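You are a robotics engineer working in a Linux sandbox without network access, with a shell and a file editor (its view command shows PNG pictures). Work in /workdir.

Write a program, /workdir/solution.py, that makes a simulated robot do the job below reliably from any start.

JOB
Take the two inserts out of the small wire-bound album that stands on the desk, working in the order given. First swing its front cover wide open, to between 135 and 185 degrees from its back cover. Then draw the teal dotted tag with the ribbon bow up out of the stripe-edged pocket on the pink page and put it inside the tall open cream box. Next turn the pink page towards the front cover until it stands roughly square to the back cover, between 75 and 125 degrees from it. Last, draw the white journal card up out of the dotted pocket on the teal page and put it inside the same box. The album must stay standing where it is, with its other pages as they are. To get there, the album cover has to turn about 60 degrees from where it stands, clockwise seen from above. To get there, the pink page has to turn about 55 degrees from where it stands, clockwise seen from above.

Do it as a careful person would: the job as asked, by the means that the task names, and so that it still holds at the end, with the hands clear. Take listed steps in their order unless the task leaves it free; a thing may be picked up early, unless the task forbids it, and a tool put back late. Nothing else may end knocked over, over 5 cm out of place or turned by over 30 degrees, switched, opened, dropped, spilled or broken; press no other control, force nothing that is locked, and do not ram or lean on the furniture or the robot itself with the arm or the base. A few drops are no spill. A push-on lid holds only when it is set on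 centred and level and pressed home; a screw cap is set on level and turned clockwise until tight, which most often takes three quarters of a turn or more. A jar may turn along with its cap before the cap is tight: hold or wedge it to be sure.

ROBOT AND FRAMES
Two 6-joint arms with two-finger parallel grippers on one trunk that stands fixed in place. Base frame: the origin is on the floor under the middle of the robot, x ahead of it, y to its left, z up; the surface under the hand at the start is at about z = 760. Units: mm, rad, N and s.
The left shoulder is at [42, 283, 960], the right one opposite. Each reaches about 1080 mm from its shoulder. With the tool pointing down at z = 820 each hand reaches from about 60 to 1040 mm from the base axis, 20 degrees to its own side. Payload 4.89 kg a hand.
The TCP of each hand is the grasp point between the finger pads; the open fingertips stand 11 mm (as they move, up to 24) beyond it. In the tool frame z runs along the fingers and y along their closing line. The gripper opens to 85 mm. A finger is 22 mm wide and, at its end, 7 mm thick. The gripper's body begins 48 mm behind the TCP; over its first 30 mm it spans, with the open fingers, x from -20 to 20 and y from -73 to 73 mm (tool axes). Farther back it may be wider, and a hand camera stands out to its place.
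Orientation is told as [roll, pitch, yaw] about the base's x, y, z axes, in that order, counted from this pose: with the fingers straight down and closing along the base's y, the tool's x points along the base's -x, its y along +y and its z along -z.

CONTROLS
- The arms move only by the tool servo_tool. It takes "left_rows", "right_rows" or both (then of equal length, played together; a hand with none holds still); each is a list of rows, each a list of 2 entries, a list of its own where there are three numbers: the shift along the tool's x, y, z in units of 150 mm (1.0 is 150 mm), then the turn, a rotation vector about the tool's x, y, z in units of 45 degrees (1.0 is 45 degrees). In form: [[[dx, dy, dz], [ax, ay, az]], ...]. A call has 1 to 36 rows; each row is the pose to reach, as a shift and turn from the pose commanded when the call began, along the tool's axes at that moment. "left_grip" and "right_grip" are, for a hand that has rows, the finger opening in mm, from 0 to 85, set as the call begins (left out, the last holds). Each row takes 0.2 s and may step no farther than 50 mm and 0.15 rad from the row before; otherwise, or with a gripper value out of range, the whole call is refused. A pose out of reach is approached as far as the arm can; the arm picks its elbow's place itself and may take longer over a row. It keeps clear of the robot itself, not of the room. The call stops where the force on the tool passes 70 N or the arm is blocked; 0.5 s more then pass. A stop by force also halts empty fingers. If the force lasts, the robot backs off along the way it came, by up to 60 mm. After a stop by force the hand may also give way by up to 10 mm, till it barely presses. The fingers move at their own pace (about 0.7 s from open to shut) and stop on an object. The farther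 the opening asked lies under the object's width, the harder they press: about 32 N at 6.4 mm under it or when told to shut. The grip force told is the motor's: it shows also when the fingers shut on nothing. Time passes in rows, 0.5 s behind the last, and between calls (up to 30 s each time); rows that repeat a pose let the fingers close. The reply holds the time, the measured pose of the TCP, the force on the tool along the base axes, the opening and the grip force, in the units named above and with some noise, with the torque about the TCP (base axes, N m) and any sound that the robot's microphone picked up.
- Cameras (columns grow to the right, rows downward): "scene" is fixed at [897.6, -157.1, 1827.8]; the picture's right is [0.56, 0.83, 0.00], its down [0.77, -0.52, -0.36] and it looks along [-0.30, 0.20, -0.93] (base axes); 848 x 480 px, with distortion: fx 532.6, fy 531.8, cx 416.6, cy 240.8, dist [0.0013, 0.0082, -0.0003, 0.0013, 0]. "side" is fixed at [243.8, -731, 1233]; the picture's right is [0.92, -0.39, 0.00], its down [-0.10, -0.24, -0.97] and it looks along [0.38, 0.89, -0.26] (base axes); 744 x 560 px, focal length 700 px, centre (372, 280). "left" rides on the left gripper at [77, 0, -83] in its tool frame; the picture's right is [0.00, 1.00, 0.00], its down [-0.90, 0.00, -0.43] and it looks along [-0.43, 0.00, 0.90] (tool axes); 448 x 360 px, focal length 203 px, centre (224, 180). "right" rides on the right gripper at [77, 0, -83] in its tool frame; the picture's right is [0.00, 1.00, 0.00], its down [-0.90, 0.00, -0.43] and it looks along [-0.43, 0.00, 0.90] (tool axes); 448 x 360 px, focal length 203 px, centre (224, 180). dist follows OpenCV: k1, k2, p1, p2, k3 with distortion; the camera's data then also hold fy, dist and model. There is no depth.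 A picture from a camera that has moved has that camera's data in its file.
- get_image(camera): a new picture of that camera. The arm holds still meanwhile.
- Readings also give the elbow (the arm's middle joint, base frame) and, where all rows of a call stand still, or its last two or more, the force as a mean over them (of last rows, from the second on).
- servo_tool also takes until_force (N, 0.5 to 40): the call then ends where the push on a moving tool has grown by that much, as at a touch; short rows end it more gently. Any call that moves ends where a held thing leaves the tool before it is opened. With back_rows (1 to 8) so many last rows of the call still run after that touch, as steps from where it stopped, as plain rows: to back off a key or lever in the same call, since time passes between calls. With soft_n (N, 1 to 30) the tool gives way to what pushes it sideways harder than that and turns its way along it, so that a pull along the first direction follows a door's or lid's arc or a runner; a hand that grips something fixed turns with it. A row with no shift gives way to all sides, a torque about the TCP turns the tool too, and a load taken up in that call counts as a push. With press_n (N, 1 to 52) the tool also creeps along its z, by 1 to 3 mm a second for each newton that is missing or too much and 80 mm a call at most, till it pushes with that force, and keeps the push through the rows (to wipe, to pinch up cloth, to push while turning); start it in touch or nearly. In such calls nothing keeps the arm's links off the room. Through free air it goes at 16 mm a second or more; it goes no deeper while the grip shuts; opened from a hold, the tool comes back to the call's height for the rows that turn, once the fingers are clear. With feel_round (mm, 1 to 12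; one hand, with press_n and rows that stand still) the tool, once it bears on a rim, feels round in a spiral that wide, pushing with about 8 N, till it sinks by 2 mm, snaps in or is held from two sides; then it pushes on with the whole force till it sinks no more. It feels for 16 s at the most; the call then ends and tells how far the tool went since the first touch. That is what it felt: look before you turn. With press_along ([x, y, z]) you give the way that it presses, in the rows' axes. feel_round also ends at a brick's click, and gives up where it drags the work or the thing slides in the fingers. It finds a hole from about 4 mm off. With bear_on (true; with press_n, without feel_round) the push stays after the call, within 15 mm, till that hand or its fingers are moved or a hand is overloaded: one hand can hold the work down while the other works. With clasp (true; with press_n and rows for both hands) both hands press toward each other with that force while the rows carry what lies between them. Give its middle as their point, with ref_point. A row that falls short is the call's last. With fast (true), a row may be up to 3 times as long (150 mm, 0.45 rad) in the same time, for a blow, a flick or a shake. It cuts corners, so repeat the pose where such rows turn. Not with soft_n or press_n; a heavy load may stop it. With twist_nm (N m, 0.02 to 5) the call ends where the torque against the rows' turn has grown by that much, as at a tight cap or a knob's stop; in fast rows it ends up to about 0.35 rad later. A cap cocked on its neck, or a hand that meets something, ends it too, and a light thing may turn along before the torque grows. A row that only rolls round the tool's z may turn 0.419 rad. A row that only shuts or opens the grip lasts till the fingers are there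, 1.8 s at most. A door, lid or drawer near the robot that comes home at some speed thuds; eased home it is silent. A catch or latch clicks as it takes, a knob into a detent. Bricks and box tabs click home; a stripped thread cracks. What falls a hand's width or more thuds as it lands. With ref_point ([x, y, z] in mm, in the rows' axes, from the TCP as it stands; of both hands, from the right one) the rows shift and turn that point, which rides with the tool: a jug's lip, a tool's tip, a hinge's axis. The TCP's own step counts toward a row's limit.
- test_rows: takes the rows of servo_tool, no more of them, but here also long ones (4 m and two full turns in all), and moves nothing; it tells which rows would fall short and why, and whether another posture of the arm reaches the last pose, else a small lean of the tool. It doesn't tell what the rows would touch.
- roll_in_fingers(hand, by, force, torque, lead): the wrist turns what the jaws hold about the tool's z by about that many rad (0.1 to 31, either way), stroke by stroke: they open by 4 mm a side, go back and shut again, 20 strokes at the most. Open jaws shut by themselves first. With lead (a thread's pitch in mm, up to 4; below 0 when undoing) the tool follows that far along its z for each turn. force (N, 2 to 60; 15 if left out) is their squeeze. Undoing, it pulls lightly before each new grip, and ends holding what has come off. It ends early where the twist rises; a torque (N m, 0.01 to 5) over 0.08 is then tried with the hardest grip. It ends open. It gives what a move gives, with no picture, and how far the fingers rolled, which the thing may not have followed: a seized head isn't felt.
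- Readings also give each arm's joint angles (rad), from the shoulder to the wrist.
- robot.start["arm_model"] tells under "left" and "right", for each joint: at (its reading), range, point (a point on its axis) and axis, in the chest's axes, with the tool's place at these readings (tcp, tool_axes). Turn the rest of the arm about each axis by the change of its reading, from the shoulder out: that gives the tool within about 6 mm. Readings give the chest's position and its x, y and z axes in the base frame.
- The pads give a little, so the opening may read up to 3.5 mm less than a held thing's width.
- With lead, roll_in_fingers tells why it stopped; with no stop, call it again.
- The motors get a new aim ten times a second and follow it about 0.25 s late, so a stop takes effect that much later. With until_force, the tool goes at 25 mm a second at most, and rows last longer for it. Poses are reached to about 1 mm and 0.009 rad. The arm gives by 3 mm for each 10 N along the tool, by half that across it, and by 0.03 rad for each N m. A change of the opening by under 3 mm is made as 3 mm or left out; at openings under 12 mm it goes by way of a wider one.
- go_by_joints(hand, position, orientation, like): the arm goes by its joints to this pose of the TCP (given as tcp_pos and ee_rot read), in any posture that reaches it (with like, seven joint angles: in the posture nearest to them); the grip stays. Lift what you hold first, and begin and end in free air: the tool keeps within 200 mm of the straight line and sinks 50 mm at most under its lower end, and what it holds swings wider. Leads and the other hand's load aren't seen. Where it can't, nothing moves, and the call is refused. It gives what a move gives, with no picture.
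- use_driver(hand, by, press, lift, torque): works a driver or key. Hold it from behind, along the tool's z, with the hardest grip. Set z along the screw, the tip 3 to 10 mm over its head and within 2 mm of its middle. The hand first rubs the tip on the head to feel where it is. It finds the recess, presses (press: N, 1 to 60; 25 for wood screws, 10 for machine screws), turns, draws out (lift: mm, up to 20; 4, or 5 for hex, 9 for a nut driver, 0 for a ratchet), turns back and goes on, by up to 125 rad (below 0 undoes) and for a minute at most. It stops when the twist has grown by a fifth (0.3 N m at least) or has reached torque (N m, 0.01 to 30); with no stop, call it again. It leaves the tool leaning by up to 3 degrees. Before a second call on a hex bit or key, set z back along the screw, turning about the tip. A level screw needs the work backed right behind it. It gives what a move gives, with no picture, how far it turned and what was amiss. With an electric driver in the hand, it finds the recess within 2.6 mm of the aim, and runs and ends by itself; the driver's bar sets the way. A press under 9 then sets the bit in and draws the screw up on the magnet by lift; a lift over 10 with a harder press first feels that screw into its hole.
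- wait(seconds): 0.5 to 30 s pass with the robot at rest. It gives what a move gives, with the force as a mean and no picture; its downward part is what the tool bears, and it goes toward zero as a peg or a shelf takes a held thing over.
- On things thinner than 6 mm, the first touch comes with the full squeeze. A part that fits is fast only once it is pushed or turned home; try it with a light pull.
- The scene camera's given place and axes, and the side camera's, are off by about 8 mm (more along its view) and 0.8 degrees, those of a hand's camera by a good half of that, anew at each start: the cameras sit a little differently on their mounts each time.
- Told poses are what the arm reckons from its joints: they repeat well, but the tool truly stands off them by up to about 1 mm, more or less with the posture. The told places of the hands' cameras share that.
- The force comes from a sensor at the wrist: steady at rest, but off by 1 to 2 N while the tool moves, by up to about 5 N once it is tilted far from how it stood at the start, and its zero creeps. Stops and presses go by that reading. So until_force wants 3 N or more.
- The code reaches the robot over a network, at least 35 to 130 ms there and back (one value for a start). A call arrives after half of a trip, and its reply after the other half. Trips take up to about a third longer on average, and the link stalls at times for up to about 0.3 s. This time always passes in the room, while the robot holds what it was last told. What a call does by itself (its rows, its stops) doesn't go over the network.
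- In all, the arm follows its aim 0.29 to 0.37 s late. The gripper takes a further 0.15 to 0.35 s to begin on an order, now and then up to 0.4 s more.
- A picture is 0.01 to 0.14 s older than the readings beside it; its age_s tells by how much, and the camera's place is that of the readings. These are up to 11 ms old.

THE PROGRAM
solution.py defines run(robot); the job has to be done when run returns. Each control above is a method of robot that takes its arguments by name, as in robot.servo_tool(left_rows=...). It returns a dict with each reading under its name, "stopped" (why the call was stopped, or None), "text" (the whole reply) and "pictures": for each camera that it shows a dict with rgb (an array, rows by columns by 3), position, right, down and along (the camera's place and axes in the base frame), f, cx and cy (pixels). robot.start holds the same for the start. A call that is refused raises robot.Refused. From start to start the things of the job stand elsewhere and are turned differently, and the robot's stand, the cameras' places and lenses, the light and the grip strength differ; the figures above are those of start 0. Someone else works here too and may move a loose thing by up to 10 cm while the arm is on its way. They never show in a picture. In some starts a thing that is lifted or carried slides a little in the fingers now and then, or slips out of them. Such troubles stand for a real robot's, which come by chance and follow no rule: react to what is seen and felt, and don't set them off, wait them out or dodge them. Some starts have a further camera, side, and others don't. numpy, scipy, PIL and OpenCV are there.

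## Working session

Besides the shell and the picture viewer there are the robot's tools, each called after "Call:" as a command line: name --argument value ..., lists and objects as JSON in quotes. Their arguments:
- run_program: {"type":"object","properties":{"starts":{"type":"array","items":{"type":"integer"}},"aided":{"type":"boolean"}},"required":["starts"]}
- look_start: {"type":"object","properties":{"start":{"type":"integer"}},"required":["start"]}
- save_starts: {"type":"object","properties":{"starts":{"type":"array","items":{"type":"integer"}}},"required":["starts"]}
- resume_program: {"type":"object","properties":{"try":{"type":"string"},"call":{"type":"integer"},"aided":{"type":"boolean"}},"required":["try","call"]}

Start 0 reads:
t: 0.0
left_tcp_pos: [513.2, 226.1, 1212.4]
left_ee_rot: [0.002, 0.0, 0.0]
left_contact_force: [0.0, 0.0, 0.0]
left_ft_torque: [0.0, 0.0, 0.0]
left_finger_gap: 85.3
left_gripper_force: 0.0
left_joint angles: [0.129, -0.026, 0.0, 1.417, 1.391, 1.573, 0.129]
left_elbow: [47.9, 414.1, 1385.2]
right_tcp_pos: [463.4, -97.5, 1188.0]
right_ee_rot: [0.002, -0.002, 0.003]
right_contact_force: [0.0, 0.0, 0.0]
right_ft_torque: [0.0, 0.0, 0.0]
right_finger_gap: 85.3
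right_gripper_force: 0.1
right_joint angles: [0.412, 0.021, 0.0, 1.436, 1.459, 1.569, 0.408]
right_elbow: [65.0, -409.8, 1384.9]
chest position: [0.1, 0.1, 960.0]
chest axes: [[1.0, 0.0, 0.0], [0.0, 1.0, 0.0], [0.0, 0.0, 1.0]]
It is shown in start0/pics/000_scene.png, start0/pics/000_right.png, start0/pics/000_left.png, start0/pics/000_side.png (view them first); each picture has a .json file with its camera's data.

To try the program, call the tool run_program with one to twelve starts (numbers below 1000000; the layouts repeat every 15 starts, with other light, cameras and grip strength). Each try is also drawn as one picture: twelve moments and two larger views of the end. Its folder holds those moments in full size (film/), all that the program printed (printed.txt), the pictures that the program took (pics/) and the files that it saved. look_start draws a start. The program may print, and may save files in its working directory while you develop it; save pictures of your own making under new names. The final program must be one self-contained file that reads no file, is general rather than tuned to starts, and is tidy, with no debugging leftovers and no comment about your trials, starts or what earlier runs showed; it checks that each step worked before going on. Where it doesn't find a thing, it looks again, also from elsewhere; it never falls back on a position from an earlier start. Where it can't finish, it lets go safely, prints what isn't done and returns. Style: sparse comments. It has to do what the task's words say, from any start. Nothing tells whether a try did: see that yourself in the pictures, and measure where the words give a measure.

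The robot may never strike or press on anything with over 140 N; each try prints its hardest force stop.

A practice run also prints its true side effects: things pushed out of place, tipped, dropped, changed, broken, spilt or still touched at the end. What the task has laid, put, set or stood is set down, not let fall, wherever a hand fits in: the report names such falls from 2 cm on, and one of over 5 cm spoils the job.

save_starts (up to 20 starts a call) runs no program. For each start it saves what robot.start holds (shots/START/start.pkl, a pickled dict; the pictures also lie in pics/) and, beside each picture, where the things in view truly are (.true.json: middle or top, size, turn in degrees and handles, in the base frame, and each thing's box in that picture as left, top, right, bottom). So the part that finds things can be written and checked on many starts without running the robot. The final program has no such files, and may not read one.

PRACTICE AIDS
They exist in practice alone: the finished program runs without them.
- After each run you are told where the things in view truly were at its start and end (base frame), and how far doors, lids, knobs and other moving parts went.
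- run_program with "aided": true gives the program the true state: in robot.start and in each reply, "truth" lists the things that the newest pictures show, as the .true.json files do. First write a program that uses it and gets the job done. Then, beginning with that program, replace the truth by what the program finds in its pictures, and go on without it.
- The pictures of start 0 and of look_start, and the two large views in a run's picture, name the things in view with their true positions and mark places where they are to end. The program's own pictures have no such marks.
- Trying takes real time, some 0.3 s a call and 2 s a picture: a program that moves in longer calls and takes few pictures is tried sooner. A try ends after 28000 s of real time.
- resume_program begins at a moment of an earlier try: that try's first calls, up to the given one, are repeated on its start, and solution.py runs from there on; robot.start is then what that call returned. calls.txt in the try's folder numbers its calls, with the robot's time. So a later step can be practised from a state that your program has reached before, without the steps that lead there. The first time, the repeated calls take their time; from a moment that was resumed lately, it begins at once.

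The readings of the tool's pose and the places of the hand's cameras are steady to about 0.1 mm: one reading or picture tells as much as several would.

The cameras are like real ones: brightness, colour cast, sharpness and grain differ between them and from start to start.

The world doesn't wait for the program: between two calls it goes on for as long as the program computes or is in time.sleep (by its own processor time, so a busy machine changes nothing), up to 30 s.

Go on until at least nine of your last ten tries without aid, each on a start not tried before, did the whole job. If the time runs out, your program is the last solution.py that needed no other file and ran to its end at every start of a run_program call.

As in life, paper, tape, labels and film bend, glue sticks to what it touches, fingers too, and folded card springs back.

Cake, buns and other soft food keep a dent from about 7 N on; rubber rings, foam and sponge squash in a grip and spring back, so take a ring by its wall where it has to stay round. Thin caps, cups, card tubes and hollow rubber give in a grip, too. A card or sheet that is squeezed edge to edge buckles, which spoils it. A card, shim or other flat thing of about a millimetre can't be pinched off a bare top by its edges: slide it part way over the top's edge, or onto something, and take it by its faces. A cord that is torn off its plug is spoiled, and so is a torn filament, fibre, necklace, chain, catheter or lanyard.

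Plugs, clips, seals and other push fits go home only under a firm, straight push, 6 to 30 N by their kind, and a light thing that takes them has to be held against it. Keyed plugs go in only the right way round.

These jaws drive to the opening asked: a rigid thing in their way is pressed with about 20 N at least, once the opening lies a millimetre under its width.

```bash
cd /workdir; ls -laR . | head -60; cat start0/pics/*.json; nproc; python3 -c "import cv2, scipy, numpy; print(cv2.__version__, scipy.__version__, numpy.__version__)"
```

```text
.:
total 16
drwxr-xr-x  4 agent agent 4096 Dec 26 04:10 .
drwxr-xr-x 22 root  root  4096 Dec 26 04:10 ..
drwxr-xr-x  2 agent agent 4096 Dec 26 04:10 pics
drwxr-xr-x  3 agent agent 4096 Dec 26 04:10 start0

./pics:
total 8
drwxr-xr-x 2 agent agent 4096 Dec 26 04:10 .
drwxr-xr-x 4 agent agent 4096 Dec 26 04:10 ..

./start0:
total 12
drwxr-xr-x 3 agent agent 4096 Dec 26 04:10 .
drwxr-xr-x 4 agent agent 4096 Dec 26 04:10 ..
drwxr-xr-x 2 agent agent 4096 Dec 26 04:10 pics

./start0/pics:
total 1624
drwxr-xr-x 2 agent agent   4096 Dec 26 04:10 .
drwxr-xr-x 3 agent agent   4096 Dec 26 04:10 ..
-rw-r--r-- 1 agent agent    189 Jan  1  1970 000_left.json
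-rw-r--r-- 1 agent agent 230347 Jan  1  1970 000_left.png
-rw-r--r-- 1 agent agent    193 Jan  1  1970 000_right.json
-rw-r--r-- 1 agent agent 236929 Jan  1  1970 000_right.png
-rw-r--r-- 1 agent agent    273 Jan  1  1970 000_scene.json
-rw-r--r-- 1 agent agent 534508 Jan  1  1970 000_scene.png
-rw-r--r-- 1 agent agent    193 Jan  1  1970 000_side.json
-rw-r--r-- 1 agent agent 629050 Jan  1  1970 000_side.png
{"position": [436.2, 226.0, 1295.5], "right": [-0.0011, 1.0, 0.0018], "down": [0.9028, 0.0003, 0.43], "along": [0.43, 0.0021, -0.9028], "f": 202.8, "cx": 224.0, "cy": 180.0, "age_s": 0.023}{"position": [386.9, -98.8, 1271.2], "right": [-0.0042, 1.0, 0.0029], "down": [0.9015, 0.0025, 0.4329], "along": [0.4329, 0.0044, -0.9014], "f": 202.8, "cx": 224.0, "cy": 180.0, "age_s": 0.019}{"position": [897.6, -157.1, 1827.8], "right": [0.5603, 0.8283, 0.0], "down": [0.7717, -0.522, -0.3632], "along": [-0.3009, 0.2035, -0.9317], "f": 532.6, "cx": 416.6, "cy": 240.8, "fy": 531.8, "dist": [0.0013, 0.0082, -0.0003, 0.0013, 0], "model": "radial", "age_s": 0.078}{"position": [243.8, -731.0, 1233.0], "right": [0.9193, -0.3935, 0.0], "down": [-0.1023, -0.239, -0.9656], "along": [0.3799, 0.8877, -0.26], "f": 699.6, "cx": 372.0, "cy": 280.0, "age_s": 0.06}2
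4.12.0 1.16.1 2.3.5
```

View /workdir/start0/pics/000_scene.png

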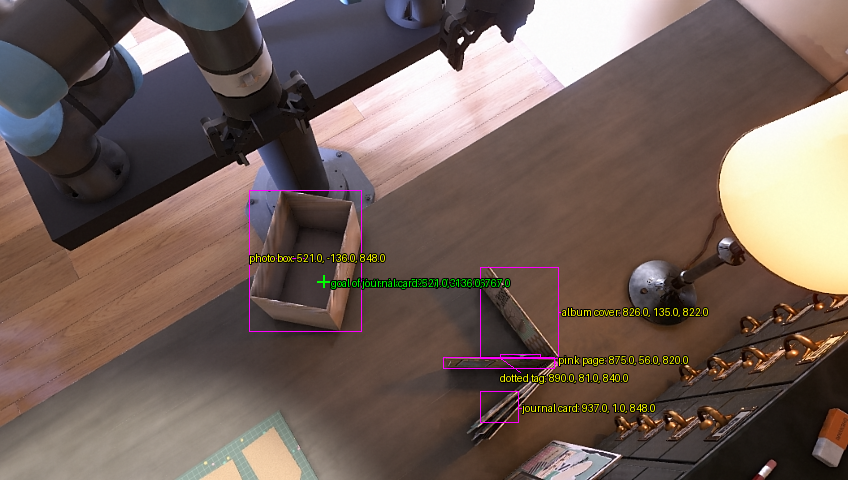

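View /workdir/start0/pics/000_side.png

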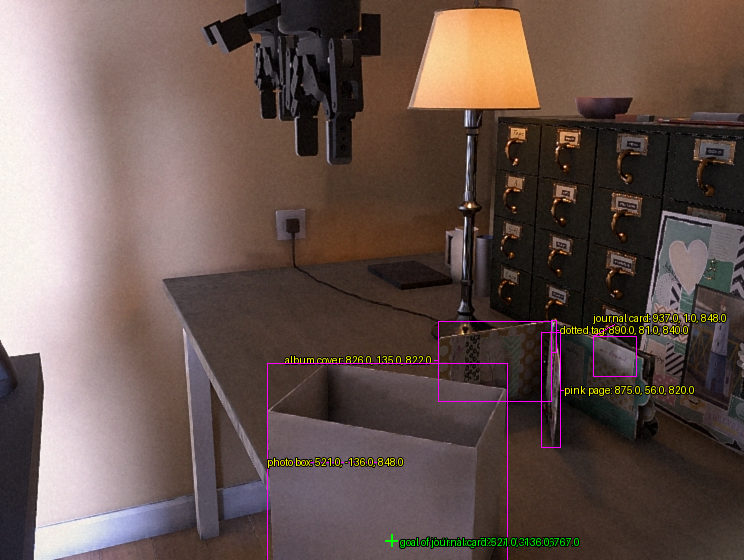

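View /workdir/start0/pics/000_left.png

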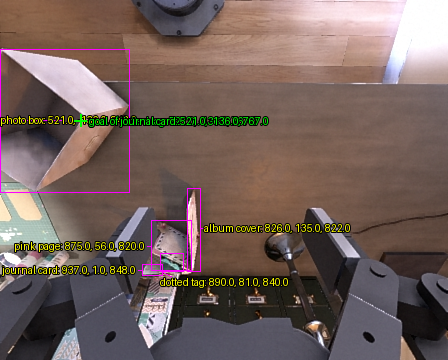

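View /workdir/start0/pics/000_right.png

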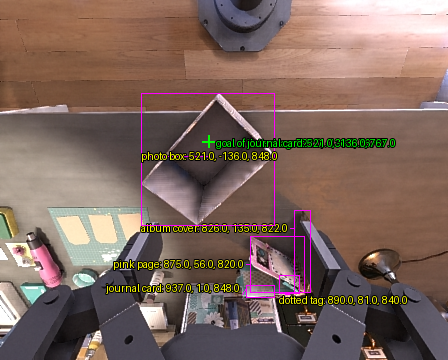

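Call:
save_starts --starts '[0,1,2,3,4,5,6,7,8,9,10,11,12,13,14]'

```text
shots/0: start.pkl, pics/000_scene.true.json, pics/000_right.true.json, pics/000_left.true.json, pics/000_side.true.json
shots/1: start.pkl, pics/000_scene.true.json, pics/000_right.true.json, pics/000_left.true.json, pics/000_side.true.json
shots/2: start.pkl, pics/000_scene.true.json, pics/000_right.true.json, pics/000_left.true.json, pics/000_side.true.json
shots/3: start.pkl, pics/000_scene.true.json, pics/000_right.true.json, pics/000_left.true.json, pics/000_side.true.json
shots/4: start.pkl, pics/000_scene.true.json, pics/000_right.true.json, pics/000_left.true.json, pics/000_side.true.json
shots/5: start.pkl, pics/000_scene.true.json, pics/000_right.true.json, pics/000_left.true.json, pics/000_side.true.json
shots/6: start.pkl, pics/000_scene.true.json, pics/000_right.true.json, pics/000_left.true.json, pics/000_side.true.json
shots/7: start.pkl, pics/000_scene.true.json, pics/000_right.true.json, pics/000_left.true.json, pics/000_side.true.json
shots/8: start.pkl, pics/000_scene.true.json, pics/000_right.true.json, pics/000_left.true.json, pics/000_side.true.json
shots/9: start.pkl, pics/000_scene.true.json, pics/000_right.true.json, pics/000_left.true.json, pics/000_side.true.json
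shots/10: start.pkl, pics/000_scene.true.json, pics/000_right.true.json, pics/000_left.true.json, pics/000_side.true.json
shots/11: start.pkl, pics/000_scene.true.json, pics/000_right.true.json, pics/000_left.true.json, pics/000_side.true.json
shots/12: start.pkl, pics/000_scene.true.json, pics/000_right.true.json, pics/000_left.true.json, pics/000_side.true.json
shots/13: start.pkl, pics/000_scene.true.json, pics/000_right.true.json, pics/000_left.true.json, pics/000_side.true.json
shots/14: start.pkl, pics/000_scene.true.json, pics/000_right.true.json, pics/000_left.true.json, pics/000_side.true.json
```

```bash
cd /workdir; ls -R shots/0; cat shots/0/pics/000_scene.true.json; echo; python3 -c "
import pickle
d=pickle.load(open('shots/0/start.pkl','rb'))
for k,v in d.items():
    if k=='pictures':
        for c,p in v.items(): print(c,{kk:(vv.shape if hasattr(vv,'shape') and kk=='rgb' else vv) for kk,vv in p.items()})
    else: print(k,repr(v))
"
```

```text
shots/0:
pics
start.pkl

shots/0/pics:
000_left.json
000_left.png
000_left.true.json
000_right.json
000_right.png
000_right.true.json
000_scene.json
000_scene.png
000_scene.true.json
000_side.json
000_side.png
000_side.true.json
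{"time_s": 0.0, "things": [{"name": "album cover", "centre": [826.0, 135.0, 822.0], "handles": [[733.0, 135.0, 865.0]], "moves": "turns", "axis": [0.0, 0.0, -1.0], "pivot": [928.0, 130.0, 822.0], "now": 100.0, "shut_open": [0.0, 194.0], "box": [480, 267, 558, 358]}, {"name": "dotted tag", "centre": [890.0, 81.0, 840.0], "size": [70.0, 3.0, 129.0], "yaw": -125.0, "tilt": 0, "foot_top_z": [776.0, 904.0], "box": [500, 354, 540, 358]}, {"name": "photo box", "centre": [521.0, -136.0, 848.0], "size": [210.0, 140.0, 176.0], "yaw": 136.0, "tilt": 0, "foot_top_z": [760.0, 936.0], "box": [249, 190, 361, 331]}, {"name": "pink page", "centre": [875.0, 56.0, 820.0], "handles": [[820.0, -26.0, 865.0]], "moves": "turns", "axis": [0.0, 0.0, -1.0], "pivot": [928.0, 130.0, 822.0], "now": 45.0, "shut_open": [0.0, 186.0], "box": [443, 357, 554, 368]}, {"name": "journal card", "centre": [937.0, 1.0, 848.0], "size": [78.0, 1.0, 84.0], "yaw": -86.0, "tilt": 0, "foot_top_z": [806.0, 890.0], "box": [480, 391, 518, 422]}]}
stopped None
text 't: 0.0\nleft_tcp_pos: [513.2, 226.1, 1212.4]\nleft_ee_rot: [0.002, 0.0, 0.0]\nleft_contact_force: [0.0, 0.0, 0.0]\nleft_ft_torque: [0.0, 0.0, 0.0]\nleft_finger_gap: 85.3\nleft_gripper_force: 0.0\nleft_joint angles: [0.129, -0.026, 0.0, 1.417, 1.391, 1.573, 0.129]\nleft_elbow: [47.9, 414.1, 1385.2]\nright_tcp_pos: [463.4, -97.5, 1188.0]\nright_ee_rot: [0.002, -0.002, 0.003]\nright_contact_force: [0.0, 0.0, 0.0]\nright_ft_torque: [0.0, 0.0, 0.0]\nright_finger_gap: 85.3\nright_gripper_force: 0.1\nright_joint angles: [0.412, 0.021, 0.0, 1.436, 1.459, 1.569, 0.408]\nright_elbow: [65.0, -409.8, 1384.9]\nchest position: [0.1, 0.1, 960.0]\nchest axes: [[1.0, 0.0, 0.0], [0.0, 1.0, 0.0], [0.0, 0.0, 1.0]]'
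t 0.0
left_tcp_pos [513.2, 226.1, 1212.4]
left_ee_rot [0.002, 0.0, 0.0]
left_contact_force [0.0, 0.0, 0.0]
left_ft_torque [0.0, 0.0, 0.0]
left_finger_gap 85.3
left_gripper_force 0.0
left_joint angles [0.129, -0.026, 0.0, 1.417, 1.391, 1.573, 0.129]
left_elbow [47.9, 414.1, 1385.2]
right_tcp_pos [463.4, -97.5, 1188.0]
right_ee_rot [0.002, -0.002, 0.003]
right_contact_force [0.0, 0.0, 0.0]
right_ft_torque [0.0, 0.0, 0.0]
right_finger_gap 85.3
right_gripper_force 0.1
right_joint angles [0.412, 0.021, 0.0, 1.436, 1.459, 1.569, 0.408]
right_elbow [65.0, -409.8, 1384.9]
chest position [0.1, 0.1, 960.0]
chest axes [[1.0, 0.0, 0.0], [0.0, 1.0, 0.0], [0.0, 0.0, 1.0]]
scene {'position': array([ 897.6, -157.1, 1827.8]), 'right': array([0.5603, 0.8283, 0.    ]), 'down': array([ 0.7717, -0.522 , -0.3632]), 'along': array([-0.3009,  0.2035, -0.9317]), 'f': 532.6, 'cx': 416.6, 'cy': 240.8, 'fy': 531.8, 'dist': array([ 0.0013,  0.0082, -0.0003,  0.0013,  0.    ]), 'model': 'radial', 'age_s': 0.078, 'rgb': (480, 848, 3)}
right {'position': array([ 386.9,  -98.8, 1271.2]), 'right': array([-0.0042,  1.    ,  0.0029]), 'down': array([0.9015, 0.0025, 0.4329]), 'along': array([ 0.4329,  0.0044, -0.9014]), 'f': 202.8, 'cx': 224.0, 'cy': 180.0, 'age_s': 0.019, 'rgb': (360, 448, 3)}
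left {'position': array([ 436.2,  226. , 1295.5]), 'right': array([-0.0011,  1.    ,  0.0018]), 'down': array([9.028e-01, 3.000e-04, 4.300e-01]), 'along': array([ 0.43  ,  0.0021, -0.9028]), 'f': 202.8, 'cx': 224.0, 'cy': 180.0, 'age_s': 0.023, 'rgb': (360, 448, 3)}
side {'position': array([ 243.8, -731. , 1233. ]), 'right': array([ 0.9193, -0.3935,  0.    ]), 'down': array([-0.1023, -0.239 , -0.9656]), 'along': array([ 0.3799,  0.8877, -0.26  ]), 'f': 699.6, 'cx': 372.0, 'cy': 280.0, 'age_s': 0.06, 'rgb': (560, 744, 3)}
arm_model {'left': {'at': [0.12968, -0.02566, 0.0, 1.41756, 1.39085, 1.57184, 0.12985], 'range': [[-2.96706, 2.96706], [-1.65806, 1.95477], [0.0, 0.0], [0.03491, 2.86234], [-1.15192, 4.76475], [-2.96706, 2.96706], [-3.05433, 3.05433]], 'point': [[60.0, 420.0, 0.0], [42.2, 283.2, 0.0], [42.2, 283.2, 0.0], [48.3, 414.5, 424.9], [430.8, 364.6, 494.7], [414.4, 238.7, 494.7], [513.4, 225.8, 394.6]], 'axis': [[0.0, 0.0, -1.0], [0.1293, 0.9916, 0.0], [0.0, 0.0, 0.0], [0.1293, 0.9916, 0.0], [-0.1293, -0.9916, 0.0], [0.9916, -0.1293, -0.0009], [0.0007, -0.0011, 1.0]], 'slides': [False, False, False, False, False, False, False], 'tcp': [513.3, 226.0, 252.5], 'tool_axes': [[-1.0, -0.0003, 0.0007], [-0.0003, 1.0, 0.0011], [-0.0007, 0.0011, -1.0]]}, 'right': {'at': [0.4112, 0.02042, 0.0, 1.43606, 1.45962, 1.5694, 0.40771], 'range': [[-2.96706, 2.96706], [-1.65806, 1.95477], [0.0, 0.0], [0.03491, 2.86234], [-1.15192, 4.76475], [-2.96706, 2.96706], [-3.05433, 3.05433]], 'point': [[60.0, -420.0, 0.0], [4.8, -293.5, 0.0], [4.8, -293.5, 0.0], [65.2, -410.1, 424.9], [422.1, -254.5, 469.7], [371.4, -138.1, 469.7], [463.3, -97.8, 370.0]], 'axis': [[0.0, 0.0, 1.0], [-0.3997, 0.9167, 0.0], [0.0, 0.0, 0.0], [-0.3997, 0.9167, 0.0], [0.3997, -0.9167, 0.0], [-0.9167, -0.3997, -0.0032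], [0.0024, 0.0026, -1.0]], 'slides': [False, False, False, False, False, False, False], 'tcp': [463.6, -97.5, 227.9], 'tool_axes': [[-1.0, -0.0034, -0.0024], [-0.0034, 1.0, 0.0026], [0.0024, 0.0026, -1.0]]}}
```

```bash
cd /workdir; python3 -c "
import pickle,json,glob
for s in range(15):
    d=pickle.load(open(f'shots/{s}/start.pkl','rb'))
    print('==',s,d['left_tcp_pos'],d['right_tcp_pos'],d['chest position'],list(d['pictures']), d['pictures']['scene']['position'], d['pictures']['scene']['along'])
    seen={}
    for f in glob.glob(f'shots/{s}/pics/*.true.json'):
        for t in json.load(open(f))['things']:
            seen[t['name']]=t
    for n in sorted(seen):
        t=dict(seen[n]); t.pop('box');
        for k in ('moves','axis','shut_open'): t.pop(k,None)
        print('  ',*t.values())
"
python3 -c "
from PIL import Image
for k in range(2):
    W=Image.new('RGB',(848*2,480*4))
    for i in range(8):
        s=k*8+i
        if s>14: break
        W.paste(Image.open(f'shots/{s}/pics/000_scene.png'),((i%2)*848,(i//2)*480))
    W.save(f'pics/scenes{k}.png')
"
```

```text
== 0 [513.2, 226.1, 1212.4] [463.4, -97.5, 1188.0] [0.1, 0.1, 960.0] ['scene', 'right', 'left', 'side'] [ 897.6 -157.1 1827.8] [-0.3009  0.2035 -0.9317]
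   album cover [826.0, 135.0, 822.0] [[733.0, 135.0, 865.0]] [928.0, 130.0, 822.0] 100.0
   dotted tag [890.0, 81.0, 840.0] [70.0, 3.0, 129.0] -125.0 0 [776.0, 904.0]
   journal card [937.0, 1.0, 848.0] [78.0, 1.0, 84.0] -86.0 0 [806.0, 890.0]
   photo box [521.0, -136.0, 848.0] [210.0, 140.0, 176.0] 136.0 0 [760.0, 936.0]
   pink page [875.0, 56.0, 820.0] [[820.0, -26.0, 865.0]] [928.0, 130.0, 822.0] 45.0
== 1 [473.4, 300.6, 1188.7] [457.5, -126.9, 1196.3] [0.2, -0.0, 960.1] ['scene', 'right', 'left', 'side'] [ 511.5  254.2 2235.6] [ 0.0345 -0.2009 -0.979 ]
   album cover [826.0, 135.0, 822.0] [[733.0, 135.0, 865.0]] [928.0, 130.0, 822.0] 100.0
   dotted tag [890.0, 81.0, 840.0] [70.0, 3.0, 129.0] -125.0 0 [776.0, 904.0]Traceback (most recent call last):
  File "<string>", line 11, in <module>
    t=dict(seen[n]); t.pop('box');
                     ~~~~~^^^^^^^
KeyError: 'box'
```

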